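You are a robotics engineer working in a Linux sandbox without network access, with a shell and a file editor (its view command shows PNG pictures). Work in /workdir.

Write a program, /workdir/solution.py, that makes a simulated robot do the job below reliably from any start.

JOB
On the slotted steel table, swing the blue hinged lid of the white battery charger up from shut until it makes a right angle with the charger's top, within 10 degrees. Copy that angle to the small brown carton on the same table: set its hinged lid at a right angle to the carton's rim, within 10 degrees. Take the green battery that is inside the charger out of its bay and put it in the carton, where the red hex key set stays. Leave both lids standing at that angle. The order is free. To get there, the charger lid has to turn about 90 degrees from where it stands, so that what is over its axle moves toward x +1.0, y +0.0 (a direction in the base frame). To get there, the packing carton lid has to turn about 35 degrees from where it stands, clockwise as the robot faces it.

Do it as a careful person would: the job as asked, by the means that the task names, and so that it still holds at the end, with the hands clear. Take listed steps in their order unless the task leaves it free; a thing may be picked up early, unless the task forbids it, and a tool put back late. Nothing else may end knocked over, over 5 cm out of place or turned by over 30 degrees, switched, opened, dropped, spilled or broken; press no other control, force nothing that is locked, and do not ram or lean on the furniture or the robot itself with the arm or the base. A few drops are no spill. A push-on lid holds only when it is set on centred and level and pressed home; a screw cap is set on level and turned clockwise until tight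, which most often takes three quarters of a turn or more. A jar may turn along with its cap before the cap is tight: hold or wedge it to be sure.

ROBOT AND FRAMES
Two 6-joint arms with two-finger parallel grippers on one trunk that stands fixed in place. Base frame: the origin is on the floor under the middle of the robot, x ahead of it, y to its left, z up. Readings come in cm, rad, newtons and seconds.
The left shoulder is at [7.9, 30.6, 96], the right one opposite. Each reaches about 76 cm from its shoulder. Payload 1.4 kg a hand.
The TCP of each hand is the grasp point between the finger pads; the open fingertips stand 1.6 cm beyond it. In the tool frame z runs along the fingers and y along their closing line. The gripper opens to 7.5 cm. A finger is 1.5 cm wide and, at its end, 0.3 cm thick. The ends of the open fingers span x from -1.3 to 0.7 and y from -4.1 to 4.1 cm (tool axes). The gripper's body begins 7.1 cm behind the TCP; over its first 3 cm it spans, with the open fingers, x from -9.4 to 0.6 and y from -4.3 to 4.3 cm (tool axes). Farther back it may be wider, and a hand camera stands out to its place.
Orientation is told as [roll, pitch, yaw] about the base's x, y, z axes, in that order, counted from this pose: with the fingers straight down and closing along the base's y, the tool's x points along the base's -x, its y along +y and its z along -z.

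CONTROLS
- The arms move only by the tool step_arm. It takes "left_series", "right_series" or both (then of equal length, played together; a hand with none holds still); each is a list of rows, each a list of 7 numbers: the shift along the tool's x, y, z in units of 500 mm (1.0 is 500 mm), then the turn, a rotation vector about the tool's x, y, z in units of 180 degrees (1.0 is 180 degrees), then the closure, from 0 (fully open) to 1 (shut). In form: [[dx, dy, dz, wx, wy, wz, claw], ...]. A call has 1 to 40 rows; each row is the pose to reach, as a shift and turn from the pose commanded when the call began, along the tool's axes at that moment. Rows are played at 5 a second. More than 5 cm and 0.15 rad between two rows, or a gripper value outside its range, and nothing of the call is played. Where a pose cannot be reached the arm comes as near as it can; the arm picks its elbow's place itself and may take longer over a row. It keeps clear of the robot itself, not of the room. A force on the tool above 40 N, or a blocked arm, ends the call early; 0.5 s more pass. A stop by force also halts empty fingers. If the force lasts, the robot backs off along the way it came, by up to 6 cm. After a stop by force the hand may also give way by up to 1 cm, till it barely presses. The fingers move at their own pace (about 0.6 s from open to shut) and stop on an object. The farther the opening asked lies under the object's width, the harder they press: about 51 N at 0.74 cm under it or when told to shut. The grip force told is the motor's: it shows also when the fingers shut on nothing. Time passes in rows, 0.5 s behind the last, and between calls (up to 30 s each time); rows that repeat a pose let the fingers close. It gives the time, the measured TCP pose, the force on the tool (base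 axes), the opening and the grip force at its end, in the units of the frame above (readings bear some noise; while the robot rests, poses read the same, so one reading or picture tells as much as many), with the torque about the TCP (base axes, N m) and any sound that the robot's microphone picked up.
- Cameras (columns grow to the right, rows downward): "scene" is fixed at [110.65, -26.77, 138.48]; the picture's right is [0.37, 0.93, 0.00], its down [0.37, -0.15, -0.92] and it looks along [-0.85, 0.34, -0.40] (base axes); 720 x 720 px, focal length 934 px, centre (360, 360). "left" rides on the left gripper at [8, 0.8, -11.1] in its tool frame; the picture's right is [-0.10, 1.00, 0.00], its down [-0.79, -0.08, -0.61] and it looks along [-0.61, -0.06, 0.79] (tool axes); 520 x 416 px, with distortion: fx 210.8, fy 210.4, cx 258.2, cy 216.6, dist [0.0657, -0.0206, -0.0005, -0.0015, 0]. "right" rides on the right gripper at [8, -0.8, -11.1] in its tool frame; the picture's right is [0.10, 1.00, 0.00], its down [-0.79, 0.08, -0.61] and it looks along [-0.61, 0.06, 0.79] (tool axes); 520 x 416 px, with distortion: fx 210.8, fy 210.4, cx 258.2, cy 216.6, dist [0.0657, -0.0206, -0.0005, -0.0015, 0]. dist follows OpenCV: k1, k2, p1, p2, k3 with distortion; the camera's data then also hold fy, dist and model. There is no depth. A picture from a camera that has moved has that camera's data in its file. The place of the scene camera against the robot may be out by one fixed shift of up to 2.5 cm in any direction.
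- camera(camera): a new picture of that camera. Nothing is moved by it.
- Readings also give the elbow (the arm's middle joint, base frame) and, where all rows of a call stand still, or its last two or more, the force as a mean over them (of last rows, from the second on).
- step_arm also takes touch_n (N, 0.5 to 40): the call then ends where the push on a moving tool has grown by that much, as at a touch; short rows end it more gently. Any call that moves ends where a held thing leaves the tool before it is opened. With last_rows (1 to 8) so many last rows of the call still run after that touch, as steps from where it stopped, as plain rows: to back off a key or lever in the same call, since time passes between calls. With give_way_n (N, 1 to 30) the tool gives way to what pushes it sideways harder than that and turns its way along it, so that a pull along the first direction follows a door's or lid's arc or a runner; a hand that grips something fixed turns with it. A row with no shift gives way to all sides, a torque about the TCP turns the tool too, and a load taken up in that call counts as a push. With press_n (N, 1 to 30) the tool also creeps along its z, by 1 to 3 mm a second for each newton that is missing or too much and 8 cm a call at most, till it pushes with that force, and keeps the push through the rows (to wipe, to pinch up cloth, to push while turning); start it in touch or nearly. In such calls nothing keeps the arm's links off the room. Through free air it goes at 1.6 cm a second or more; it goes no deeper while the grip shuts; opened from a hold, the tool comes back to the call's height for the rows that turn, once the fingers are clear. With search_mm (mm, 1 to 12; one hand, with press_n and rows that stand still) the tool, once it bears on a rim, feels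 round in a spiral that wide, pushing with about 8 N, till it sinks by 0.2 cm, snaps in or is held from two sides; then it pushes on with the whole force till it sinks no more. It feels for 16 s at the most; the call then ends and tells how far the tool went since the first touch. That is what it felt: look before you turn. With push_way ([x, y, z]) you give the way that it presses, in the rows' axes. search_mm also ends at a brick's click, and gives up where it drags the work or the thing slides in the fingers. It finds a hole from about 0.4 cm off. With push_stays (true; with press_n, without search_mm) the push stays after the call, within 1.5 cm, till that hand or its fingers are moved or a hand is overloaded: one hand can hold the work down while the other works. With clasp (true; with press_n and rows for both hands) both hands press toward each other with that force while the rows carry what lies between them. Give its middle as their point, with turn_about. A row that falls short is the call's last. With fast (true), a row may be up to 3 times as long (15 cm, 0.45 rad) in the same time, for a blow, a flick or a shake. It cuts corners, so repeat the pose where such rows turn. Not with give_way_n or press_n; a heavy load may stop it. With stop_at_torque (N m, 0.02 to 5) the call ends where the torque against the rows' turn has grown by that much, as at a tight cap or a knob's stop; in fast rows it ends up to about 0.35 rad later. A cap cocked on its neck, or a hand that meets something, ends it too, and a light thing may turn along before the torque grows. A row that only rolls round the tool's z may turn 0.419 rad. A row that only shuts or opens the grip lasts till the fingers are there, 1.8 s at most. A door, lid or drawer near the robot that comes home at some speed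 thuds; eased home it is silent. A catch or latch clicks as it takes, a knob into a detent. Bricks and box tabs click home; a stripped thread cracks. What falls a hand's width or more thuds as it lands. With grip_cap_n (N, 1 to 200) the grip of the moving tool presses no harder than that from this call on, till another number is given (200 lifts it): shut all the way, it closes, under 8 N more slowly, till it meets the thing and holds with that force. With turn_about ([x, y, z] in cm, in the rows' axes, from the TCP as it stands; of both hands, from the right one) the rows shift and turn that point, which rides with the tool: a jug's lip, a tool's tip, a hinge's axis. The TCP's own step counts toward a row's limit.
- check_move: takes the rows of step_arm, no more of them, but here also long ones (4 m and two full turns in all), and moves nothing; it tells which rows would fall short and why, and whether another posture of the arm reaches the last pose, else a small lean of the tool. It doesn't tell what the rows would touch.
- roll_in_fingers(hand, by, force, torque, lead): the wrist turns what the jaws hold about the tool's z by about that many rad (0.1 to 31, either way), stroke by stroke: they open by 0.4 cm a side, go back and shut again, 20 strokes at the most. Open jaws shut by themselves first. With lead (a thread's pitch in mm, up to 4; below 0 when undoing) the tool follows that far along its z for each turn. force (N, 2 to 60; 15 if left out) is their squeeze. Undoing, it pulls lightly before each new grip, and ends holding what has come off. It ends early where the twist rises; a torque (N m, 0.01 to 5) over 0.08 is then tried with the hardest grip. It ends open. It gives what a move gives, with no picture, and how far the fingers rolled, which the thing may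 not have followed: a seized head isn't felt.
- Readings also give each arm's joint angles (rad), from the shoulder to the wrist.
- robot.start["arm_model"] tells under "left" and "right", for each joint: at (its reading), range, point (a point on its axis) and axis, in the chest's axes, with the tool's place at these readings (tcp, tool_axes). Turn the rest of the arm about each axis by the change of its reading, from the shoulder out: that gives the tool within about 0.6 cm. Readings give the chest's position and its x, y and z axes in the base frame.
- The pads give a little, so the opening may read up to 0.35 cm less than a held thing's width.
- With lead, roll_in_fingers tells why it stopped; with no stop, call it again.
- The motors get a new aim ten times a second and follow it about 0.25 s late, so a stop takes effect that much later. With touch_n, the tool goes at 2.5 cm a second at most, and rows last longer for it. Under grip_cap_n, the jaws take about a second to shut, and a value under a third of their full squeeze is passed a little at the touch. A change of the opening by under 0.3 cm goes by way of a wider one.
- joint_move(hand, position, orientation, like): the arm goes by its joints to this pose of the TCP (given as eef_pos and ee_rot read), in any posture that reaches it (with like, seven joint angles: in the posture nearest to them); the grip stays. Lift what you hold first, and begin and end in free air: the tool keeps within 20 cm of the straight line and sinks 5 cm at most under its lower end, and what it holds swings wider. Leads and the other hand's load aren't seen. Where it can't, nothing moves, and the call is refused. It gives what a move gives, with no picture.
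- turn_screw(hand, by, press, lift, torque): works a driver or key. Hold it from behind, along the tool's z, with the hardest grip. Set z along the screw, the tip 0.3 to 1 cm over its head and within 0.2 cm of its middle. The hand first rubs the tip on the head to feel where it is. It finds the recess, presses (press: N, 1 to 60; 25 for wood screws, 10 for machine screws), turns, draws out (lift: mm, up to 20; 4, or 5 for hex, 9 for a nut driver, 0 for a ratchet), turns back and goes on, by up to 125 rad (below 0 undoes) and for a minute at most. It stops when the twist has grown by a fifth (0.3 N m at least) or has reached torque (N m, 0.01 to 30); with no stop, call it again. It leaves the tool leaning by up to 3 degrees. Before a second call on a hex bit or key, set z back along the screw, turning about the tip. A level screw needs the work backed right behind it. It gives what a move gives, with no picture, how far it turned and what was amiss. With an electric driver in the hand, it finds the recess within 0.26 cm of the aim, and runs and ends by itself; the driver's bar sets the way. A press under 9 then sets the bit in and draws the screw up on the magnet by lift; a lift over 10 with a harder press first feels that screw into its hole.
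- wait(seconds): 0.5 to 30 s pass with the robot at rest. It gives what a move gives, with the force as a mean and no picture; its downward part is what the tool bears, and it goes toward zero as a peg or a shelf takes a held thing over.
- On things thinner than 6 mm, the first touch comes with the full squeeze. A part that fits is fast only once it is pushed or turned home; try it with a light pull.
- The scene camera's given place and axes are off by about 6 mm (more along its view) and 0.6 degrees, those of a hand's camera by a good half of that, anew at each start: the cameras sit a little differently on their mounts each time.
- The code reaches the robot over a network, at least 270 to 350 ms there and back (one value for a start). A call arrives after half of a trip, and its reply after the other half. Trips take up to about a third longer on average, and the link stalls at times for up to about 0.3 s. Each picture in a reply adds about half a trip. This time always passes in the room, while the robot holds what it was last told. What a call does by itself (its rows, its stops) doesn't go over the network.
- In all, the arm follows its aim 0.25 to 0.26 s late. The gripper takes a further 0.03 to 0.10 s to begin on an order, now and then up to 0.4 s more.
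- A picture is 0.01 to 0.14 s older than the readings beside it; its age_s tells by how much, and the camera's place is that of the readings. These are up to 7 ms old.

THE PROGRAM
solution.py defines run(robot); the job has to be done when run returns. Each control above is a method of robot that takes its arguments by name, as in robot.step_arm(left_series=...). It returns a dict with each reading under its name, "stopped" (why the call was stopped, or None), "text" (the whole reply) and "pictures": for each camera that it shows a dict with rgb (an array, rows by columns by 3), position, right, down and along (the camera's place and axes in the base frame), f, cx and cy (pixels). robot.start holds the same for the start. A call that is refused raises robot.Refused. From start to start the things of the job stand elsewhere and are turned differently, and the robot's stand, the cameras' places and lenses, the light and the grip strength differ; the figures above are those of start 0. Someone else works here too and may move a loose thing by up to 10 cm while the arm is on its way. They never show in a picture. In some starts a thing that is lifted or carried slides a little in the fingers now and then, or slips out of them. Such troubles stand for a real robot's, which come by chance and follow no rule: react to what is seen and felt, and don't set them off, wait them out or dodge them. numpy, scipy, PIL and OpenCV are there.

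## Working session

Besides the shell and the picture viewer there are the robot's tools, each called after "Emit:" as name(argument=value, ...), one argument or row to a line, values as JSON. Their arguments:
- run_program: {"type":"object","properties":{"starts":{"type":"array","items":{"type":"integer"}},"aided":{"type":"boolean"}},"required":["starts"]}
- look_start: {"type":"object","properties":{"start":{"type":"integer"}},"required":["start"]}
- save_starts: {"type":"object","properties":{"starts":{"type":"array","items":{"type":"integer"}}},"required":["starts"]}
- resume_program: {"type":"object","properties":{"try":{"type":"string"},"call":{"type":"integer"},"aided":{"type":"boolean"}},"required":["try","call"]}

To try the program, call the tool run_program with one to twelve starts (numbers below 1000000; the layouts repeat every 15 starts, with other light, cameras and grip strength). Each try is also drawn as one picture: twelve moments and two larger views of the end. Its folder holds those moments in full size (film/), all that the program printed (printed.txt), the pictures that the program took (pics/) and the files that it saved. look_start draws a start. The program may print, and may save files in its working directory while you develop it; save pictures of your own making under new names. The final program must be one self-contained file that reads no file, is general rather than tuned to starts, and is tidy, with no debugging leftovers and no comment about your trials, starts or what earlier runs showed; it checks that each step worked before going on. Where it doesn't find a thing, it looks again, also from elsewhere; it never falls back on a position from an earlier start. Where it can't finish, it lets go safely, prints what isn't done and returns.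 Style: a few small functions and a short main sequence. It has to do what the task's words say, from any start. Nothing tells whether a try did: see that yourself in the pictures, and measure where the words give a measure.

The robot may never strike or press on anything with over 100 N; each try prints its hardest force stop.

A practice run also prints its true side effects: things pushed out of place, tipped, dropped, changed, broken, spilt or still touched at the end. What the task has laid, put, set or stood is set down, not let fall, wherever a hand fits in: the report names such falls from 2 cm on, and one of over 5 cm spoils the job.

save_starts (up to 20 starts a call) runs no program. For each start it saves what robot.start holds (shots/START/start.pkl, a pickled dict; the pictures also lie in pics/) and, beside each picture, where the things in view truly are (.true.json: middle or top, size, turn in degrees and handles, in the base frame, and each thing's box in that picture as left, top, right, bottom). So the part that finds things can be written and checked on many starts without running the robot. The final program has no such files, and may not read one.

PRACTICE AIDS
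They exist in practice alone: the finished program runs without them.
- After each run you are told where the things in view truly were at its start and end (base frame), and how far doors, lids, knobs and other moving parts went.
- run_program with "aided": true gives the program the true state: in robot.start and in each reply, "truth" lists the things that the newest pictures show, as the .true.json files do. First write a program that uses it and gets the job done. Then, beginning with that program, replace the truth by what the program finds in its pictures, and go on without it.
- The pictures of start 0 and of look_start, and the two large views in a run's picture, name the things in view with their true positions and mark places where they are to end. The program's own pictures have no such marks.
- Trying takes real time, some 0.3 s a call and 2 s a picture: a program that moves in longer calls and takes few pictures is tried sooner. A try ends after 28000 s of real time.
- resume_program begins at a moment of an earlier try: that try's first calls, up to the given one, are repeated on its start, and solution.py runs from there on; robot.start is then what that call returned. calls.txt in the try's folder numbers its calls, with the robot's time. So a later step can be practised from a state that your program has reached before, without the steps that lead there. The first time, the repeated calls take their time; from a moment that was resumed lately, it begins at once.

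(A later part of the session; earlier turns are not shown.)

```bash
cd /workdir/dev; ls -la; cat mk.sh; cat p_head.py p_shapes.py
```

```text
total 192
drwxr-xr-x 3 agent agent  4096 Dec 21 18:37 .
drwxr-xr-x 8 agent agent  4096 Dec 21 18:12 ..
-rw-r--r-- 1 agent agent  3643 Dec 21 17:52 calib.py
-rw-r--r-- 1 agent agent   658 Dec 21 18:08 chk.py
-rw-r--r-- 1 agent agent 42997 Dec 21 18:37 clean.py
-rw-r--r-- 1 agent agent   748 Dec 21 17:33 e1.py
-rw-r--r-- 1 agent agent  1327 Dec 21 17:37 e2.py
-rw-r--r-- 1 agent agent  1952 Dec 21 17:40 e3.py
-rw-r--r-- 1 agent agent  3409 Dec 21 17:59 fing.py
-rw-r--r-- 1 agent agent  1736 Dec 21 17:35 kin.py
-rw-r--r-- 1 agent agent   380 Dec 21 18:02 lay.py
-rw-r--r-- 1 agent agent  2204 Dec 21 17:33 lib0.py
-rw-r--r-- 1 agent agent  1059 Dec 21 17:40 lib1.py
-rwxr-xr-x 1 agent agent   249 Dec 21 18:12 mk.sh
-rw-r--r-- 1 agent agent   587 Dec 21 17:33 mont.py
drwxr-xr-x 2 agent agent  4096 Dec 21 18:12 old
-rw-r--r-- 1 agent agent  4014 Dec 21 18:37 p_dbg.py
-rw-r--r-- 1 agent agent  7912 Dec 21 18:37 p_hand.py
-rw-r--r-- 1 agent agent  2283 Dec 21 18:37 p_head.py
-rw-r--r-- 1 agent agent 13695 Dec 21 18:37 p_job.py
-rw-r--r-- 1 agent agent 14074 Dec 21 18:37 p_see.py
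-rw-r--r-- 1 agent agent  5033 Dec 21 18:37 p_shapes.py
-rw-r--r-- 1 agent agent   533 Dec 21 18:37 show.py
-rw-r--r-- 1 agent agent  2623 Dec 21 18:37 sim.py
-rw-r--r-- 1 agent agent   556 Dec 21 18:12 t1.py
-rw-r--r-- 1 agent agent   549 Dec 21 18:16 t2.py
-rwxr-xr-x 1 agent agent   233 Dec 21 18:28 tr.sh
-rw-r--r-- 1 agent agent  1453 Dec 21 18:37 tv.py
-rw-r--r-- 1 agent agent   656 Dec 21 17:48 vis0.py
-rw-r--r-- 1 agent agent  1358 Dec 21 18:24 x1.py
#!/bin/sh
cd /workdir/dev
cat p_head.py p_shapes.py p_see.py p_hand.py p_job.py > clean.py
if [ "$1" = final ]; then cp clean.py ../solution.py; else cat clean.py p_dbg.py $2 > ../solution.py; fi
python3 -m py_compile ../solution.py; wc -l clean.py
"""Opens the charger, moves its green battery into the carton and stands both lids upright.

Lengths are in cm and angles in degrees, but for joint angles and rotation vectors (rad).
"""
import itertools
from collections import namedtuple
from contextlib import suppress

import cv2
import numpy as np
from numpy.linalg import norm
from scipy.ndimage import map_coordinates
from scipy.optimize import least_squares
from scipy.spatial import cKDTree
from scipy.spatial.transform import Rotation

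TABLE_Z = 85.0
SLOT_PITCH = np.array([1.03, 1.045])
UP = np.array([0.0, 0.0, 1.0])


class Trouble(Exception):
    """A step that did not work."""


# ---------------------------------------------------------------- geometry

def spin(vector):
    return cv2.Rodrigues(np.asarray(vector, float))[0]


def spin_of(matrix):
    return Rotation.from_matrix(matrix).as_rotvec()


def turn(axis, degrees):
    return spin(np.radians(degrees) * np.eye(3)["xyz".index(axis)])


def attitude(yaw, tilt):
    """Tool axes with the fingers raised by tilt from straight down, toward the bearing yaw."""
    return turn("z", yaw) @ turn("y", 180 - tilt)


def bearing(vector):
    return np.degrees(np.arctan2(vector[1], vector[0]))


def block(xs, ys, zs):
    return np.array(list(itertools.product(xs, ys, zs)), float)


class Pose(namedtuple("Pose", "place axes")):
    def at(self, local):
        return self.place + np.asarray(local, float) @ self.axes.T

    def local(self, points):
        return (points - self.place) @ self.axes

    def moved(self, by):
        return Pose(self.place + by, self.axes)

    def back(self, by):
        return self.moved(-by * self.axes[:, 2])

    def step_to(self, other):
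        return np.r_[other.place - self.place, spin_of(other.axes @ self.axes.T)]

    def distance(self, other):
        step = self.step_to(other)
        return max(norm(step[:3]), 30 * norm(step[3:]))


def between(poses, pace):
    """Poses at most pace apart on the way from the first pose through the others."""
    for start, end in zip(poses, poses[1:]):
        step, count = start.step_to(end), int(start.distance(end) / pace) + 1
        for k in range(1, count + 1):
            yield Pose(start.place + step[:3] * k / count, spin(step[3:] * k / count) @ start.axes)


# ---------------------------------------------------------------- the things

# Blocks (colour, x, y, z) in a frame on the hinge: y runs along it and the shut lid points to -x.
SHAPES = {
    "charger": {
        "colour": "blue", "foot": (-4, 0, -6.7), "yaws": (-25, 0, 25), "angles": (0, 45, 90),
        "body": [("white", (-10.05, 0.45), (-6.5, 6.5), (-6.7, -2.95)),
                 ("white", (-1.15, 0.4), (-5.9, 5.9), (-2.95, -0.3)),
                 ("white", (-0.4, 0.25), (-5.45, 5.45), (-0.25, 0.35)),
                 ("dark", (-9.55, -7.25), (-0.55, 5.0), (-3.0, -2.9))],
        "lid": [("blue", (-6.5, -0.3), (-5.9, 5.9), (0.0, 0.3)),
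                ("blue", (-6.5, -6.3), (-5.9, 5.9), (-2.95, 0.0)),
                ("blue", (-6.3, -1.15), (-5.9, -5.7), (-2.95, 0.0)),
                ("blue", (-6.3, -1.15), (5.7, 5.9), (-2.95, 0.0)),
                ("blue", (-8.1, -6.5), (-1.75, 1.75), (-0.05, 0.3)),
                ("blue", (-7.15, -6.5), (-5.6, -4.75), (-2.95, -2.5)),
                ("blue", (-7.15, -6.5), (4.75, 5.6), (-2.95, -2.5))],
    },
    "carton": {
        "colour": "brown", "foot": (-5, 0, -6.1), "yaws": range(0, 360, 24), "angles": (90, 125),
        "body": [("brown", (-14.05, -0.05), (-11, 11), (-6.1, -5.8)),
                 ("brown", (-14.05, -13.75), (-11, 11), (-6.1, -0.1)),
                 ("brown", (-0.35, -0.05), (-11, 11), (-6.1, -0.1)),
                 ("brown", (-14.05, -0.05), (-11, -10.7), (-6.1, -0.1)),
                 ("brown", (-14.05, -0.05), (10.7, 11), (-6.1, -0.1))],
        "lid": [("brown", (-14.05, 0.0), (-11, 11), (-0.1, 0.2)),
                ("brown", (-13.6, -13.4), (-10.4, 10.4), (-1.9, -0.1)),
                ("brown", (-15.6, -14.05), (-1.8, 1.8), (-0.1, 0.2))],
    },
}
BAYS = [(-4.0, 3.0, -3.0), (-4.0, -3.0, -3.0)]

# A battery in a frame at its middle, with the corners of its green label and the hand's (yaw, tilt, place) on it.
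LABEL = np.array([(1.3 * np.cos(a), 1.3 * np.sin(a), z) for a in np.arange(12) * np.pi / 6 for z in (-2.5, 1.4)])
STANDING = {"body": [("green", (-1.3, 1.3), (-1.3, 1.3), (-2.5, 2.5))], "lid": [], "label": LABEL, "height": 2.5,
            "grasps": [(yaw, tilt, (-0.6, 0, 1.8)) for yaw in (0, -8, 8, -25, 25, -50, 50) for tilt in (55, 35)]}
LYING = {"body": [("green", (-3, 3), (-1.3, 1.3), (-1.3, 1.3))], "lid": [], "height": 1.3,
         "label": LABEL[:, ::-1] + (0.55, 0, 0),
         "grasps": [(yaw, tilt, (0, 0, 0.6)) for yaw in (0, 180, 90, -90) for tilt in (15, 0, 30, 45)]}


class Thing:
    """Blocks that stand at a pose, some of them on a hinged lid."""

    CORNERS = block((0, 1), (0, 1), (0, 1))
    EDGES = np.array([(a, a | bit) for a in range(8) for bit in (1, 2, 4) if not a & bit])

    def __init__(self, shape, pose, angle=0.0):
        self.shape, self.pose, self.angle = shape, pose, angle
        self.colours = np.array([part[0] for part in shape["body"] + shape["lid"]] + ["none"])
        self.spans = np.array([part[1:] for part in shape["body"] + shape["lid"]], float)
        self.on_lid = np.arange(len(self.spans)) >= len(shape["body"])
        self.part_axes = np.where(self.on_lid[:, None, None], pose.axes @ turn("y", angle), pose.axes)

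    def shifted(self, by):
        """A copy moved by (x, y, z, rotation vector, lid angle)."""
        return Thing(self.shape, Pose(self.pose.place + by[:3], spin(by[3:6]) @ self.pose.axes), self.angle + by[6])

    def corners(self):
        local = self.spans[:, None, :, 0] + self.CORNERS * np.diff(self.spans)[:, None, :, 0]
        return self.pose.place + local @ self.part_axes.transpose(0, 2, 1)

    def coloured(self):
        return self.corners()[self.colours[:-1] == self.shape["colour"]]

    def cast(self, origin, rays):
        """The colour that each ray meets first, and how far off."""
        start, slope = (origin - self.pose.place) @ self.part_axes, rays @ self.part_axes
        cuts = (self.spans - start[..., None])[:, None] / (slope[..., None] + 1e-12)
        enter, leave = cuts.min(3).max(2), cuts.max(3).min(2)
        reach = np.where((enter < leave) & (enter > 0), enter, np.inf)
        return self.colours[np.where(np.isfinite(reach.min(0)), reach.argmin(0), -1)], reach.min(0)

    def gap(self, points):
        """The least distance of any of the points from the thing."""
        local = (points - self.pose.place) @ self.part_axes
        beyond = np.maximum(self.spans[:, None, :, 0] - local, local - self.spans[:, None, :, 1])
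        return (norm(np.maximum(beyond, 0), axis=2) + np.minimum(beyond.max(2), 0)).min()


def filled(corners):
    """Points that fill a body with eight corners."""
    shares = block(*[np.linspace(0, 1, 5)] * 3)[:, None]
    return np.where(Thing.CORNERS, shares, 1 - shares).prod(2) @ corners


def over(thing, points):
    """Which of the points lie over the thing's base."""
    local, (xs, ys, _) = thing.pose.local(points), thing.spans[0]
    return (xs[0] < local[..., 0]) & (local[..., 0] < xs[1]) & (ys[0] < local[..., 1]) & (local[..., 1] < ys[1])
```

```bash
cd /workdir/dev; cat p_see.py
```

```text
# ---------------------------------------------------------------- pictures

class View:
    """A white-balanced picture with its camera and its colour masks."""

    def __init__(self, picture, camera=None, hidden=()):
        axes = spin(spin_of(np.column_stack([picture["right"], picture["down"], picture["along"]])))
        self.camera = camera or Pose(np.array(picture["position"], float), axes)
        f = picture["f"]
        self.lens = np.array([[f, 0, picture["cx"]], [0, picture.get("fy", f), picture["cy"]], [0, 0, 1]])
        self.dist = np.array(picture.get("dist", np.zeros(5)), float)
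        rgb = picture["rgb"].astype(np.float32)
        some = rgb[::4, ::4].reshape(-1, 3)
        pale = some[(some.min(1) > 0.65 * some.max(1)) & (some.max(1) < 250) & (some.mean(1) > 100)]
        self.rgb = rgb / np.median(pale / pale[:, 1:2], 0) if len(pale) > 100 else rgb
        log = np.log(cv2.GaussianBlur(self.rgb, (0, 0), 0.7) + 3)
        red, blue = log[..., 0] - log[..., 1], log[..., 2] - log[..., 1]
        self.masks = {
            "blue": (blue - red > 0.17) & (blue - red < 0.85) & (blue > 0.05) & (red < -0.04),
            "brown": (red > 0.11) & (red < 0.48) & (blue < -0.13) & (blue > -0.7) & (-blue > 0.72 * red),
            "red": (red > 0.55) & (blue > -0.45),
            "green": (red < -0.22) & (blue < -0.18),
            "dark": log[..., 1] < cv2.blur(log[..., 1], (9, 9)) - 0.15,
        }
        self.free = cv2.erode(1 - self.silhouette(hidden), np.ones((9, 9), np.uint8))

    def project(self, points):
        p = self.camera.local(points)
        depth = np.maximum(p[..., 2], 0.3)
        x, y = p[..., 0] / depth, p[..., 1] / depth
        r2 = np.minimum(x * x + y * y, 2.6)
        k1, k2, p1, p2, k3 = self.dist
        gain = 1 + r2 * (k1 + r2 * (k2 + r2 * k3))
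        u = x * gain + 2 * p1 * x * y + p2 * (r2 + 2 * x * x)
        v = y * gain + 2 * p2 * x * y + p1 * (r2 + 2 * y * y)
        return np.stack([u, v], -1) * np.diag(self.lens)[:2] + self.lens[:2, 2] - 0.5

    def rays(self, pixels):
        plain = cv2.undistortPoints(np.reshape(pixels, (-1, 1, 2)) + 0.5, self.lens, self.dist).reshape(-1, 2)
        rays = np.c_[plain, np.ones(len(plain))] @ self.camera.axes.T
        return rays / norm(rays, axis=1, keepdims=True)

    def at_height(self, pixels, z):
        origin, rays = self.camera.place, self.rays(pixels)
        return origin + rays * ((z - origin[2]) / np.minimum(rays[:, 2:], -0.02))

    def silhouette(self, bodies, shrink=1):
        """A mask of the convex bodies, each given by its corners."""
        canvas = np.zeros(self.rgb[::shrink, ::shrink].shape[:2], np.uint8)
        for corners in bodies:
            pixels = np.round(8 / shrink * np.clip(self.project(corners), -3000, 3000)).astype(np.int32)
            cv2.fillConvexPoly(canvas, cv2.convexHull(pixels), 1, shift=3)
        return canvas

    def cover(self, bodies, colour, shrink=1):
        """Pixels of the colour that the bodies cover, less a share of the others that they cover."""
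        covered = self.silhouette(bodies, shrink) & self.free[::shrink, ::shrink]
        return np.count_nonzero(covered & self.masks[colour][::shrink, ::shrink]) - 0.45 * np.count_nonzero(covered)

    def share(self, corners, colour):
        """The share of a convex body's picture that has the colour."""
        covered = self.silhouette([corners]) & self.free
        return np.count_nonzero(covered & self.masks[colour]) / max(np.count_nonzero(covered), 40)

    def blobs(self, colour, least):
        """Pixels of each patch of a colour, the largest first."""
        mask = cv2.morphologyEx(self.masks[colour] * self.free, cv2.MORPH_OPEN, np.ones((3, 3), np.uint8))
        _, labels, stats, _ = cv2.connectedComponentsWithStats(mask)
        order = 1 + np.argsort(-stats[1:, cv2.CC_STAT_AREA])
        return [np.argwhere(labels == k)[:, ::-1] for k in order[:8] if stats[k, cv2.CC_STAT_AREA] >= least]


def sample(image, pixels):
    return map_coordinates(image, [pixels[..., 1], pixels[..., 0]], output=float, order=1)


def slot_rays(view):
    """Rays to the middles of the table's slots."""
    grey = cv2.GaussianBlur(view.rgb[..., 1], (0, 0), 0.6)
    steel = cv2.morphologyEx(grey, cv2.MORPH_CLOSE, np.ones((19, 19), np.uint8))
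    _, labels, stats, middles = cv2.connectedComponentsWithStats(((grey < 0.62 * steel) & (steel > 80)).view(np.uint8))
    inner = cv2.erode(view.free, np.ones((3, 3), np.uint8), borderValue=0)
    whole = np.bincount(labels[inner == 0], minlength=len(stats)) == 0
    rays, pixels = view.rays(middles), stats[:, cv2.CC_STAT_AREA]
    steep, height = np.maximum(-rays[:, 2], 0.01), view.camera.place[2] - TABLE_Z
    area = pixels * (height / view.lens[0, 0]) ** 2 * (rays @ view.camera.axes[:, 2] / steep) ** 3
    return rays[whole & (steep > 0.33) & (pixels >= 8) & (area > 0.15) & (area < 1.6)]


def level(view):
    """Turns and raises the view's camera till the table's slots make a level, even grid, if they show well."""
    rays, (origin, axes) = slot_rays(view), view.camera
    if len(rays) < 25:
        return
    rays = rays[np.argsort(rays[:, 2])[:350]]
    to_grid = np.array([[0.5, 0.5], [0.5, -0.5]]) / SLOT_PITCH[:, None]

    def grid(fix):
        turned = rays @ spin(fix[:3]).T
        return turned[:, :2] * ((origin[2] + fix[3] - TABLE_Z) / np.maximum(-turned[:, 2:], 0.05)) @ to_grid

    def neighbours(fix, count):
        return cKDTree(grid(fix)).query(grid(fix), count + 1)[1][:, 1:]

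    def misfit(fix, pairs):
        spots = grid(fix)
        steps = spots[pairs] - spots[:, None]
        return (steps - np.round(steps)).ravel()

    leans, pairs = np.radians([-10, -5, 0, 5, 10]), neighbours(np.zeros(4), 4)
    tries = np.array(list(itertools.product(leans, leans, [0], (-3, -1.5, 0, 1.5, 3))))
    fix = max(tries, key=lambda fix: np.cos(2 * np.pi * misfit(fix, pairs)).sum())
    for count, scale in ((4, 0.1), (8, 0.05), (20, 0.04)):
        pairs = neighbours(fix, count)
        fix = least_squares(misfit, fix, args=(pairs,), loss="cauchy", f_scale=scale, x_scale=[1, 1, 1, 20]).x
    if np.mean(np.abs(misfit(fix, pairs)) < 0.1) > 0.65 and norm(fix[:3]) < 0.28 and abs(fix[3]) < 5:
        view.camera = Pose(origin + fix[3] * UP, spin(fix[:3]) @ axes)


def outline(view, thing):
    """Points on the visible borders of the thing's colours, with their outward normals in the picture."""
    origin, ends = view.camera.place, thing.corners()[:, thing.EDGES].reshape(-1, 2, 3)
    counts = np.clip(norm(np.diff(view.project(ends), axis=1)[:, 0], axis=1) // 5, 1, 60).astype(int)
    edge = np.repeat(np.arange(len(ends)), counts)
    run = ends[edge, 1] - ends[edge, 0]
    points = ends[edge, 0] + run * np.concatenate([(np.arange(n) + 0.7) / (n + 0.4) for n in counts])[:, None]
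    pixels, far = view.project(points), norm(points - origin, axis=1)
    normals = (view.project(points + 0.001 * run) - pixels)[:, ::-1] * [1, -1]
    normals /= norm(normals, axis=1, keepdims=True) + 1e-12

    def colour_at(offset):
        return thing.cast(origin, view.rays(pixels + offset * normals))[0]

    plus, minus = colour_at(0.4), colour_at(-0.4)
    flip = np.isin(plus, list(view.masks))
    normals[flip] *= -1
    colours = np.where(flip, plus, minus)
    keep = (flip != np.isin(minus, list(view.masks))) & (colour_at(-2.5) == colours) & (colour_at(2.5) != colours)
    keep &= (sample(view.free, pixels) > 0.9) & (view.camera.local(points)[:, 2] > 2)
    keep &= thing.cast(origin, (points - origin) / far[:, None])[1] > far - 0.05
    return points[keep], normals[keep], colours[keep], thing.on_lid[edge[keep] // 12]


def borders(view, pixels, normals, colours, reach):
    """How far out along each normal the colour ends in the picture; nan where it does not."""
    steps = np.arange(-reach - 4, reach + 4.1, 0.5)
    line = pixels[:, None] + steps[:, None] * normals[:, None]
    rgb = np.stack([sample(view.rgb[..., c], line) for c in range(3)], -1)
    free, match = sample(view.free, line), np.zeros(line.shape[:2])
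    for colour in set(colours):
        match[colours == colour] = sample(view.masks[colour].view(np.uint8), line[colours == colour])
    k = np.arange(8, len(steps) - 8)
    contrast = norm(rgb[:, k + 1] - rgb[:, k - 1], axis=2)
    inside = np.max([match[:, k - j] for j in (2, 4, 6)], axis=0)
    outside = np.mean([match[:, k + j] for j in (4, 6, 8)], axis=0)
    score = np.sqrt(contrast) * inside * (1 - outside) * np.minimum(free[:, k + 4], free[:, k - 4])
    score *= (contrast >= np.roll(contrast, 1, 1)) & (contrast > np.roll(contrast, -1, 1))
    rows, best = np.arange(len(score)), 1 + np.argmax((score / (1 + (steps[k] / reach) ** 2))[:, 1:-1], axis=1)
    before, peak, after = (contrast[rows, best + j] for j in (-1, 0, 1))
    offsets = steps[k][best] + 0.25 * (after - before) / np.maximum(2 * peak - before - after, 1e-6)
    return np.where(score[rows, best] > 0.8, offsets, np.nan)


def snap(view, thing):
    """Lays the thing's outline on the picture. Gives the thing, its points that lie on a border and all its points."""
    stiffness, total = np.array([1, 1, 15, 400, 400, 15, 0.1]) ** 2, np.zeros(7)
    for reach in (12, 8, 5, 3, 3, 2):
        points, normals, colours, on_lid = outline(view, thing)
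        pixels, arm = view.project(points), points - thing.pose.place
        offsets = borders(view, pixels, normals, colours, reach)
        motions = [*np.eye(3), *(np.cross(axis, arm) for axis in np.eye(3)),
                   np.radians(np.cross(thing.pose.axes[:, 1], arm)) * on_lid[:, None]]
        slopes = np.stack([((view.project(points + 1e-4 * m) - pixels) * normals).sum(1) * 1e4 for m in motions], 1)
        a, b, step = slopes[np.isfinite(offsets)], offsets[np.isfinite(offsets)], np.zeros(7)
        for _ in range(5):
            trusted = a.T / (1 + ((b - a @ step) / (0.35 * reach)) ** 2)
            step = np.linalg.solve(trusted @ a + np.diag(stiffness), trusted @ b - stiffness * total)
        thing, total = thing.shifted(step), total + step
    return thing, np.sum(np.abs(b - a @ step) < 1.2), len(points)


def climb(score, start, steps, sizes=(1, 1, 0.5, 0.5, 0.25, 0.25, 0.12)):
    """The numbers with the best score, by a pattern search from the start in ever shorter steps."""
    best, top = np.array(start, float), score(start)
    for size, move in itertools.product(sizes, np.vstack([np.diag(steps), -np.diag(steps)])):
        while move.any() and (value := score(best + size * move)) > top:
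            best, top = best + size * move, value
    return best


def in_workspace(place):
    return 28 < place[0] < 82 and abs(place[1]) < 50


def find(view, shape, guess=None):
    """The thing of this shape, near the guess or else anywhere on the table; None if it does not show."""
    def resting(numbers):
        x, y, yaw, angle = numbers
        return Thing(shape, Pose((x, y, TABLE_Z) - turn("z", yaw) @ shape["foot"], turn("z", yaw)), angle)

    def cover(numbers):
        return view.cover(resting(numbers).coloured(), shape["colour"], 3)

    if guess:
        seeds = [(*guess.pose.at(shape["foot"])[:2], bearing(guess.pose.axes[:, 0]), guess.angle)]
    else:
        spots = [view.at_height(blob.mean(0), TABLE_Z + 6)[0, :2] for blob in view.blobs(shape["colour"], 400)]
        choices = itertools.product(filter(in_workspace, spots), shape["yaws"], shape["angles"])
        seeds = [climb(cover, (*spot, yaw, angle), (3, 3, 0, 0), (1, 0.5)) for spot, yaw, angle in choices]
        seeds = sorted(seeds, key=cover)[-4:]
    tries = seeds[-1:] + [climb(cover, seed, (1.5, 1.5, 6, 10)) for seed in seeds]
    fits = [snap(view, resting(numbers)) for numbers in tries]
    fits = [(hits - 0.3 * count, thing) for thing, hits, count in fits if hits > max(25, 0.5 * count)]
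    return max(fits, key=lambda fit: fit[0])[1] if fits else None


def find_keys(view, carton):
    """The band across the carton that the red hex key set takes up, in the carton's frame; None if it does not show."""
    pixels = np.vstack([np.zeros((1, 2)), *view.blobs("red", 20)])
    points = view.at_height(pixels, TABLE_Z + 2.2)
    along = carton.pose.local(points[over(carton, points)])[:, 1]
    return ("red", (-14, 0), np.percentile(along, (8, 92)) + (-0.5, 0.5), (-6, -2.9)) if len(along) > 60 else None


def loose_battery(view, blob, floor):
    """The battery, standing or lying at this height, that best fits a green patch."""
    def resting(shape, numbers):
        return Thing(shape, Pose(np.r_[numbers[:2], floor + shape["height"]], turn("z", numbers[2])))

    def cover(battery):
        return view.cover([battery.pose.at(battery.shape["label"])], "green")

    x, y, _ = view.at_height(blob.mean(0), floor + 1.6)[0]
    fits = [resting(shape, climb(lambda numbers: cover(resting(shape, numbers)), (x, y, yaw), (0.4, 0.4, step)))
            for shape, yaw, step in ((STANDING, 0, 0), (LYING, 0, 20), (LYING, 60, 20), (LYING, 120, 20))]
    return max(fits, key=cover)


def find_battery(view, charger, last_place):
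    """The green battery: in a bay, or else loose near where it was last. A far one that stands is another one."""
    for bay in BAYS:
        if view.share(charger.pose.at(bay + np.maximum(LABEL, (-2, -2, 0.1))), "green") > 0.45:
            return Thing(STANDING, Pose(charger.pose.at(bay), charger.pose.axes))
    if last_place is None:
        return None
    found = []
    for blob, on_charger in itertools.product(view.blobs("green", 60), (False, True)):
        floor = TABLE_Z + (3.75 if on_charger else 0.1)
        spot = view.at_height(blob.mean(0), floor + 1.6)[0]
        if in_workspace(spot) and over(charger, spot) == on_charger:
            battery = loose_battery(view, blob, floor)
            far = norm((battery.pose.place - last_place)[:2])
            if view.share(battery.pose.at(battery.shape["label"]), "green") > 0.5 and (far < 9 or battery.shape is LYING):
                found.append((far, battery))
    return min(found, key=lambda pair: pair[0])[1] if found else None
```

```bash
cd /workdir/dev; cat p_hand.py
```

```text
# ---------------------------------------------------------------- arms and hands

def hand_parts(opening):
    """Corners of the convex parts of a hand in its tool frame; the first three show in its own camera."""
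    finger = np.vstack([block((1.6,), (0.6, -1.2), (0, 0.3)), block((-5.5,), (1.0, -6.3), (0, 2.3))])
    finger = finger[:, [1, 2, 0]] + [0, opening / 2, 0]
    wide = opening / 2 + 2.3
    return [finger, finger * [1, -1, 1], block((0.9, -9.4), (-5, 5), (-6.5, -10.1)),
            block((-5, -9.4), (-wide, wide), (-4.6, -7)), block((-1.3, -13), (-3, 3), (-11, -21)),
            block((7.5, 11), (-2.7, 2.7), (-10.3, -13.8)), block((-1.3, 8), (-1, 1), (-11.4, -12.6))]


def camera_mount(picture, tool, opening):
    """The hand camera's pose in the tool frame, shifted till the fingers' edges lie where the picture has them."""
    view = View(picture)
    edges = [((0.6, 0.13, 2.0), (0.77, 0.64, -1.46), 5), ((0.77, 0.64, -1.46), (1.07, 2.21, -6.06), 16),
             ((-3.8, 0, -3.0), (-0.99, 0, 1.11), 12), ((-0.99, 0, 1.11), (0.26, 0, 1.66), 3)]
    starts, ends = np.vstack([np.linspace(a, b, 2 * n + 1)[1::2, None] + [np.zeros(3), 1e-3 * np.subtract(b, a)]
                              for a, b, n in edges]).transpose(1, 0, 2) + [0, opening / 2, 0]
    points, ahead = (tool.at(np.vstack([a, b * [1, -1, 1]])) for a, b in ((starts, ends), (ends, starts)))
    normals = (view.project(ahead) - view.project(points))[:, ::-1] * [1, -1]
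    normals /= norm(normals, axis=1, keepdims=True)
    grey, shift = np.log(view.rgb[..., 1] + 10), np.zeros(3)
    for step, count, width in ((0.15, 8, 3), (0.05, 4, 1.5), (0.02, 3, 1)):
        shifts = shift + step * block(*[range(-count, count + 1)] * 3)
        pixels = view.project(points - shifts[:, None])
        contrast = sample(grey, pixels + width * normals) - sample(grey, pixels - width * normals)
        shift = shifts[np.tanh(contrast / 0.3).sum(1).argmax()]
    return Pose(tool.local(view.camera.place + shift), tool.axes.T @ view.camera.axes)


class Arm:
    """Kinematics of the six joints that move."""

    JOINTS = [0, 1, 3, 4, 5, 6]

    def __init__(self, start, side):
        model, chest = start["arm_model"][side], np.array(start["chest position"])
        self.zero, limits, self.axes, pivots = (np.array(model[key])[self.JOINTS]
                                                for key in ("at", "range", "axis", "point"))
        self.low, self.high = limits[:, 0] + [0.05, 0.05, 0.4, 0.05, 0.3, 0.05], limits[:, 1] - 0.05
        self.pivots, self.tool = pivots + chest, Pose(model["tcp"] + chest, spin(spin_of(np.transpose(model["tool_axes"]))))

    def forward(self, joints):
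        """The tool's pose and how it changes with each joint."""
        link, axes, pivots = Pose(np.zeros(3), np.eye(3)), [], []
        for axis, pivot, angle in zip(self.axes, self.pivots, joints - self.zero):
            axes.append(link.axes @ axis)
            pivots.append(link.at(pivot))
            turned = link.axes @ spin(axis * angle)
            link = Pose(pivots[-1] - turned @ pivot, turned)
        tool = Pose(link.at(self.tool.place), link.axes @ self.tool.axes)
        return tool, np.c_[np.cross(axes, tool.place - pivots), axes].T

    def solve(self, pose, joints):
        """Joint angles for the pose, or None."""
        for _ in range(15):
            tool, slopes = self.forward(joints)
            if tool.distance(pose) < 0.005:
                return joints
            step = np.linalg.solve(slopes, tool.step_to(pose))
            joints = np.clip(joints + step / max(1, 2 * np.abs(step).max()), self.low, self.high)
        return None


class Hand:
    """One hand. Its poses are the real ones: the motors' readings with the sag that its camera last showed."""

    WRIST = np.array([-4.3, 0, -24])
    FRICTION = np.radians([[-0.15, -0.85, -0.5, -0.55, -0.25, -0.25], [0.15, 0.45, 0.5, 0.55, 0.25, 0.25]])

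    def __init__(self, robot, side):
        self.robot, self.side, self.arm = robot, side, Arm(robot.start, side)
        self.lean, self.lift, self.load = np.eye(3), 0.0, None
        self.claw, self.rising = 0.0, np.zeros(6, int)
        self.note(robot.start)
        self.aim, self.lead = self.read, self.FRICTION.copy()
        self.mount = camera_mount(robot.start["pictures"][side], self.read, self.opening)

    def note(self, reply):
        self.joints = np.array(reply[self.side + "_joint angles"])[Arm.JOINTS]
        self.read, self.opening = self.arm.forward(self.joints)[0], reply[self.side + "_opening"]

    def sagged(self, pose, lean, lift):
        return Pose(pose.at(self.WRIST) + lift * UP - lean @ pose.axes @ self.WRIST, lean @ pose.axes)

    @property
    def pose(self):
        return self.sagged(self.read, self.lean, self.lift)

    def solve(self, pose, joints=None):
        return self.arm.solve(self.sagged(pose, self.lean.T, -self.lift), self.joints if joints is None else joints)

    def carried(self):
        """Corners of what the hand holds, in its tool frame."""
        return list(self.load.corners()) if self.load else []

    def cloud(self, opening):
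        return np.vstack([filled(part) for part in hand_parts(opening) + self.carried()])

    def look(self):
        """A levelled view from the hand; the levelling tells the hand's sag."""
        picture, pose = self.robot.camera(camera=self.side)["pictures"][self.side], self.pose
        hidden = [pose.at(part) for part in hand_parts(self.opening)[:3] + self.carried()]
        view = View(picture, Pose(pose.at(self.mount.place), pose.axes @ self.mount.axes), hidden)
        level(view)
        self.lean = spin(spin_of(view.camera.axes @ (self.read.axes @ self.mount.axes).T))
        self.lift += view.camera.place[2] - self.pose.at(self.mount.place)[2]
        view.camera = Pose(self.pose.at(self.mount.place), view.camera.axes)
        return view

    def play(self, aims, **options):
        aims = list(between([self.aim, *aims], 4))
        for first in range(0, len(aims), 40):
            batch = aims[first:first + 40]
            rows = [np.r_[self.aim.local(aim.place) / 50, spin_of(self.aim.axes.T @ aim.axes) / np.pi, self.claw].tolist()
                    for aim in batch]
            reply = self.robot.step_arm(**{self.side + "_series": rows}, **options)
            self.note(reply)
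            self.aim = batch[-1]
            if reply["stopped"] or "out of reach" in reply["text"] or self.read.distance(self.aim) > 6:
                self.aim, self.lead = self.read, self.FRICTION.copy()
                raise Trouble(f"the {self.side} hand stopped short ({reply['stopped'] or 'out of reach'})")

    def move(self, poses, pace, free=True):
        """Goes through the poses, leading each joint by its friction, which it learns in free air."""
        joints, aims = self.joints, []
        for pose in between([self.pose, *poses], pace):
            before, joints = joints, self.solve(pose, joints)
            if joints is None:
                raise Trouble(f"the {self.side} hand cannot reach there")
            self.rising = np.where(np.abs(joints - before) > 0.001, joints > before, self.rising)
            aims.append(self.arm.forward(joints + self.lead[self.rising, range(6)])[0])
        self.play(aims + aims[-1:])
        if free:
            self.lead[self.rising, range(6)] += np.clip(joints - self.joints, -0.008, 0.008)
            self.lead = np.clip(self.lead, self.FRICTION - 0.025, self.FRICTION + 0.025)

    def settle(self, pose, pace=1.0):
        """Goes to the pose through free air and makes up for what it falls short."""
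        for _ in range(3):
            self.move([pose], pace)
            if norm(self.pose.place - pose.place) < 0.15:
                return

    def grip(self, opening, force=200):
        self.claw = float(np.clip(1 - opening / 7.5, 0, 1))
        self.play([self.aim] * 7, grip_cap_n=force)
```

```bash
cd /workdir/dev; cat p_job.py
```

```text
# ---------------------------------------------------------------- the cell

class Cell:
    """The two hands and what is known of the things on the table."""

    def __init__(self, robot):
        self.robot, self.hands = robot, [Hand(robot, side) for side in ("right", "left")]
        self.things, self.keys, self.let_go_at, self.chosen = {}, None, None, []

    def overview(self):
        view = View(self.robot.camera(camera="scene")["pictures"]["scene"])
        level(view)
        return view

    def sight(self, name, view):
        """The thing as the view shows it, or None."""
        if name == "battery":
            charger = self.things["charger"]
            charger = self.things["charger"] = find(view, charger.shape, charger) or charger
            thing = find_battery(view, charger, self.let_go_at)
        else:
            thing = name in self.things and find(view, SHAPES[name], self.things[name]) or find(view, SHAPES[name])
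        if thing:
            self.things[name] = thing
        if thing and name == "carton":
            self.keys = find_keys(view, thing) or self.keys
            if self.keys:
                self.things["keys"] = Thing({"body": [self.keys], "lid": []}, thing.pose)
        return thing

    def survey(self):
        """Sees where the charger and the carton stand now, if need be through the hands' cameras."""
        view = self.overview()
        for name in SHAPES:
            seen = self.sight(name, view) or name in self.things
            if not seen and not any(self.sight(name, hand.look()) for hand in self.hands):
                raise Trouble(f"the {name} is not to be seen")
        return view

    def room(self, hand, points):
        """How far points of the hand would be from the table, the trunk, the other hand and the things."""
        other = self.hands[hand is self.hands[0]].pose.at((-3, 0, -8))
        return min(points[:, 2].min() - TABLE_Z, points[:, 0].min() - 7, norm(points - other, axis=1).min() - 11,
                   *(thing.gap(points) for thing in self.things.values()))

    def cheapest(self, hand, ways, cloud):
        """Of (cost, poses, label), the one that costs least once nearness to things and joint limits is added."""
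        best = (np.inf, None)
        for cost, poses, label in sorted(ways, key=lambda way: way[0]):
            joints = hand.joints
            for pose in poses:
                joints = hand.solve(pose, joints) if cost < best[0] else None
                if joints is None:
                    break
                slack = np.minimum(joints - hand.arm.low, hand.arm.high - joints).min()
                cost += 6 * max(0, 2.5 - self.room(hand, pose.at(cloud))) ** 3 + 60 * max(0, 0.4 - slack) ** 2
            else:
                best = (cost, label) if cost < best[0] else best
        return best

    def choose(self, hands, options, poses_of, opening):
        """The hand and the option that suit best; earlier options and untried ones are preferred."""
        def best_of(hand):
            ways = [(4 * k / len(options) + 8 * self.chosen.count((hand, option)), poses_of(option), (hand, option))
                    for k, option in enumerate(options)]
            return self.cheapest(hand, ways, hand.cloud(opening))

        _, choice = min(map(best_of, hands), key=lambda best: best[0])
        if choice is None:
            raise Trouble("no hand reaches there")
        self.chosen.append(choice)
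        return choice

    def travel(self, hand, goal):
        """Takes the shortest way that keeps clear, if need be by drawing up and back at its ends."""
        def detours(pose):
            home = (hand.arm.pivots[0] - pose.place) * (1, 1, 0)
            shifts = [(0, 4), (0, 8), (5, 4), (5, 9), (10, 6), (10, 13), (17, 15)]
            return [pose, pose.back(6)] + [pose.moved(a * home / norm(home) + b * UP) for a, b in shifts]

        ways = [[hand.pose, a, b, goal] for a in detours(hand.pose) for b in detours(goal)]
        ways = [(sum(map(Pose.distance, way, way[1:])), between(way, 2.5), way[1:]) for way in ways]
        _, way = self.cheapest(hand, ways, hand.cloud(hand.opening))
        if way is None:
            raise Trouble(f"the {hand.side} hand has no way there")
        hand.move(way, 2.5)

    def approach(self, hand, name, pose_of):
        """Brings the hand near a pose that is tied to a thing, and gives the thing as seen from there."""
        for _ in range(3):
            self.travel(hand, pose_of(self.things[name]))
            thing = self.sight(name, hand.look())
            if not thing:
                self.survey()
            elif hand.pose.distance(pose_of(thing)) < 2:
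                return thing
        raise Trouble(f"the {hand.side} hand does not find the {name}")

    def park(self, hand):
        rest = Pose(np.array([32, 1.2 * hand.arm.pivots[0, 1], 103]), attitude(0, 25))
        if hand.pose.distance(rest) > 4:
            self.travel(hand, rest)

    def release(self, hand, opening):
        """Opens the fingers and notes where the battery left them."""
        if hand.load:
            self.let_go_at, hand.load = hand.pose.at(hand.load.pose.place), None
        hand.grip(opening)


# ---------------------------------------------------------------- the lids

# Where the pads take a lid (in the lid's frame), the hand's yaw and tilt with the lid upright,
# the share of the lid's turn that the hand follows, and the openings to come with and to hold with.
Hold = namedtuple("Hold", "spot yaw tilt follow wide narrow")
HOLDS = {
    "charger": [Hold((-7.55, 0, 0.1), 0, tilt, (62 - tilt) / 90, 6.0, 0.0) for tilt in (46, 50)],
    "carton": [Hold((-8.5, 9.3 * end, 0), -90 * end + yaw, tilt, 0.8, 7.5, 1.0)
               for yaw in (0, -15, 15, -30, 30, -42, 42) for tilt in (45, 57, 33) for end in (1, -1)],
}


def hold_pose(hold, thing, angle):
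    axes = thing.pose.axes @ turn("y", hold.follow * (angle - 90)) @ attitude(hold.yaw, hold.tilt)
    return Pose(thing.pose.at(turn("y", angle) @ hold.spot) - axes @ (-0.35, 0, 1.0), axes)


def lookout(hold, thing):
    """A pose behind the hold from which the hand sees the whole thing."""
    return hold_pose(hold, thing, 90).moved(thing.pose.axes @ turn("z", hold.yaw) @ (-10, 0, 2))


def swing_lid(cell, name, hand, hold):
    """Takes the lid lightly between the fingers, so that it can turn in them, and leads it upright."""
    thing = cell.approach(hand, name, lambda thing: hold_pose(hold, thing, thing.angle).back(5))
    hand.settle(hold_pose(hold, thing, thing.angle))
    hand.grip(hold.narrow, 2)
    angles = np.linspace(thing.angle, 90 + 0.04 * (90 - thing.angle), 8)
    hand.move([hold_pose(hold, thing, angle) for angle in angles], 0.6, free=False)
    hand.grip(hold.wide)
    hand.move([hand.pose.back(5)], 1.5)
    cell.things[name] = Thing(thing.shape, thing.pose, 90)


def stand_lid(cell, name):
    """Swings the lid till it is seen to stand upright."""
    cell.survey()
    thing = cell.things[name]
    hand, hold = cell.choose(cell.hands, HOLDS[name], lambda hold: [lookout(hold, thing)] + [
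        hold_pose(hold, thing, angle).back(by) for angle in (thing.angle, 90) for by in (5, 0)], 7.5)
    hand.grip(hold.wide)
    for _ in range(3):
        thing = cell.approach(hand, name, lambda thing: lookout(hold, thing))
        if abs(thing.angle - 90) < 4.5:
            return
        swing_lid(cell, name, hand, hold)
    raise Trouble(f"the {name}'s lid does not stay upright")


def check_lid(cell, name):
    """Looks at the lid with the hands out of the way, and sets it again if it has left the upright."""
    for hand in cell.hands:
        cell.park(hand)
    thing = cell.sight(name, cell.overview())
    if not thing or abs(thing.angle - 90) > 6.5:
        stand_lid(cell, name)


# ---------------------------------------------------------------- the battery

def seek_battery(cell, hand):
    """Looks for the battery from where the hand is, from above the table and from several sides."""
    def post(option):
        yaw, distance, height, tilt = option
        return Pose(np.r_[spot[:2], height] - turn("z", ahead + yaw) @ (distance, 0, 0), attitude(ahead + yaw, tilt))

    battery = cell.sight("battery", hand.look()) or cell.sight("battery", cell.survey())
    spot = cell.things["charger"].pose.place if cell.let_go_at is None else cell.let_go_at
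    ahead = bearing(spot - hand.arm.pivots[0])
    for distance in (12, 4, 22):
        if not battery:
            options = list(itertools.product((0, -30, 30), (distance, distance + 4), (102, 98, 106), (20, 35, 50)))
            cell.travel(hand, post(cell.choose([hand], options, lambda option: [post(option)], 7.5)[1]))
            battery = cell.sight("battery", hand.look())
    if not battery:
        raise Trouble("the battery is not to be seen")
    return battery


def pick_battery(cell, battery):
    """Takes the battery between the pads and lifts it straight out; gives the hand that has it."""
    def grasp(option, battery):
        yaw, tilt, place = option
        frame = battery.pose.axes @ turn("z", yaw)
        return Pose(battery.pose.place + frame @ place, frame @ attitude(0, tilt))

    shape = battery.shape
    opening = 4.6 if shape is STANDING else 7.0
    hand, option = cell.choose(cell.hands, shape["grasps"], lambda option: [
        grasp(option, battery).back(by) for by in (7, 3, 0)], opening)
    hand.grip(opening)
    battery = cell.approach(hand, "battery", lambda battery: grasp(option, battery).back(5))
    if battery.shape is not shape:
        raise Trouble("the battery does not rest as it seemed to")
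    hand.settle(grasp(option, battery))
    hand.grip(0, 30)
    if hand.opening < 2:
        raise Trouble("the fingers missed the battery")
    del cell.things["battery"]
    hand.load = Thing(shape, Pose(hand.pose.local(battery.pose.place), hand.pose.axes.T @ battery.pose.axes))
    lifted = hand.pose.moved(3.4 * UP)
    hand.move([lifted], 0.7, free=False)
    hand.move([lifted.back(4)], 1.5)
    return hand


def put_battery(cell, hand, name, spots):
    """Sets the battery down on the best of the spots, which are given in the frame of a thing."""
    def resting(option, thing):
        dip, yaw, spot = option
        axes = attitude(ahead + yaw, tilt - dip)
        middle, lowest = axes @ hand.load.pose.place, (hand.carried()[0] @ axes[2]).min()
        return Pose(thing.pose.at(spot) - np.r_[middle[:2], lowest], axes)

    cell.survey()
    thing, tilt = cell.things[name], np.degrees(np.arccos(min(1, -hand.load.pose.axes[2, 2])))
    ahead = bearing(thing.pose.at(spots[0]) - hand.arm.pivots[0])
    options = list(itertools.product((0, 7, 13), (0, -15, 15, -30, 30, -45), spots))
    _, option = cell.choose([hand], options, lambda option: [
        resting(option, thing).moved(by * UP) for by in (2.5, 5, 8)], 4.6)
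    goal = resting(option, cell.approach(hand, name, lambda thing: resting(option, thing).moved(8 * UP)))
    hand.move([goal.moved(0.8 * UP)], 1.0)
    hand.move([goal.moved(-0.15 * UP)], 0.3, free=False)
    cell.release(hand, hand.opening + 1.8)
    hand.move([hand.pose.moved(9 * UP)], 1.2)


def stow_battery(cell):
    """Brings the battery into the carton, from its bay, from the hand or from where it fell."""
    hand = min(cell.hands, key=lambda hand: (not hand.load, norm(hand.pose.place - cell.things["charger"].pose.place)))
    if not hand.load:
        battery = seek_battery(cell, hand)
        if over(cell.things["carton"], battery.pose.place):
            return
        hand = pick_battery(cell, battery)
    put_battery(cell, hand, "carton", list(itertools.product((-7, -9, -5, -10.5, -3.5), range(-8, 9, 2), [-5.8])))
    if not over(cell.things["carton"], seek_battery(cell, hand).pose.place):
        raise Trouble("the battery is not in the carton")


def clear_hands(cell):
    """Stands a battery that is still held on the table beside the charger, and parks the hands."""
    for hand in cell.hands:
        if hand.load:
            inward = -np.sign(cell.things["charger"].pose.place[1])
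            put_battery(cell, hand, "charger", [(x, inward * y, -6.7) for x in (-4, 0, -8) for y in (11, 14, 17)])
        cell.park(hand)


# ---------------------------------------------------------------- the job

def recover(cell):
    """Opens the hands that hold no battery and draws them back."""
    for hand in cell.hands:
        with suppress(Trouble):
            if hand.load:
                hand.grip(0, 30)
            if hand.claw > 0.1 and not (hand.load and hand.opening > 2):
                cell.release(hand, min(7.5, hand.opening + 2))
                hand.move([hand.pose.back(4)], 1.0)
                hand.grip(7.5)
            elif not hand.load:
                cell.park(hand)


def attempt(cell, step, *arguments, tries=4):
    """Does a step, again after each trouble; tells whether it worked."""
    for _ in range(tries):
        try:
            step(cell, *arguments)
            return True
        except (Trouble, cell.robot.Refused) as trouble:
            print(f"{step.__name__}: {trouble}")
            recover(cell)
    return False


def run(robot):
    cell = Cell(robot)
    opened = attempt(cell, stand_lid, "charger")
    stowed = opened and attempt(cell, stow_battery, tries=7)
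    attempt(cell, clear_hands)
    attempt(cell, stand_lid, "carton")
    done = {f"standing the {name}'s lid upright": attempt(cell, check_lid, name, tries=2) for name in SHAPES}
    done["putting the battery in the carton"] = stowed
    done["clearing the hands"] = attempt(cell, clear_hands)
    for part in done:
        print("Done:" if done[part] else "Not done:", part)
```

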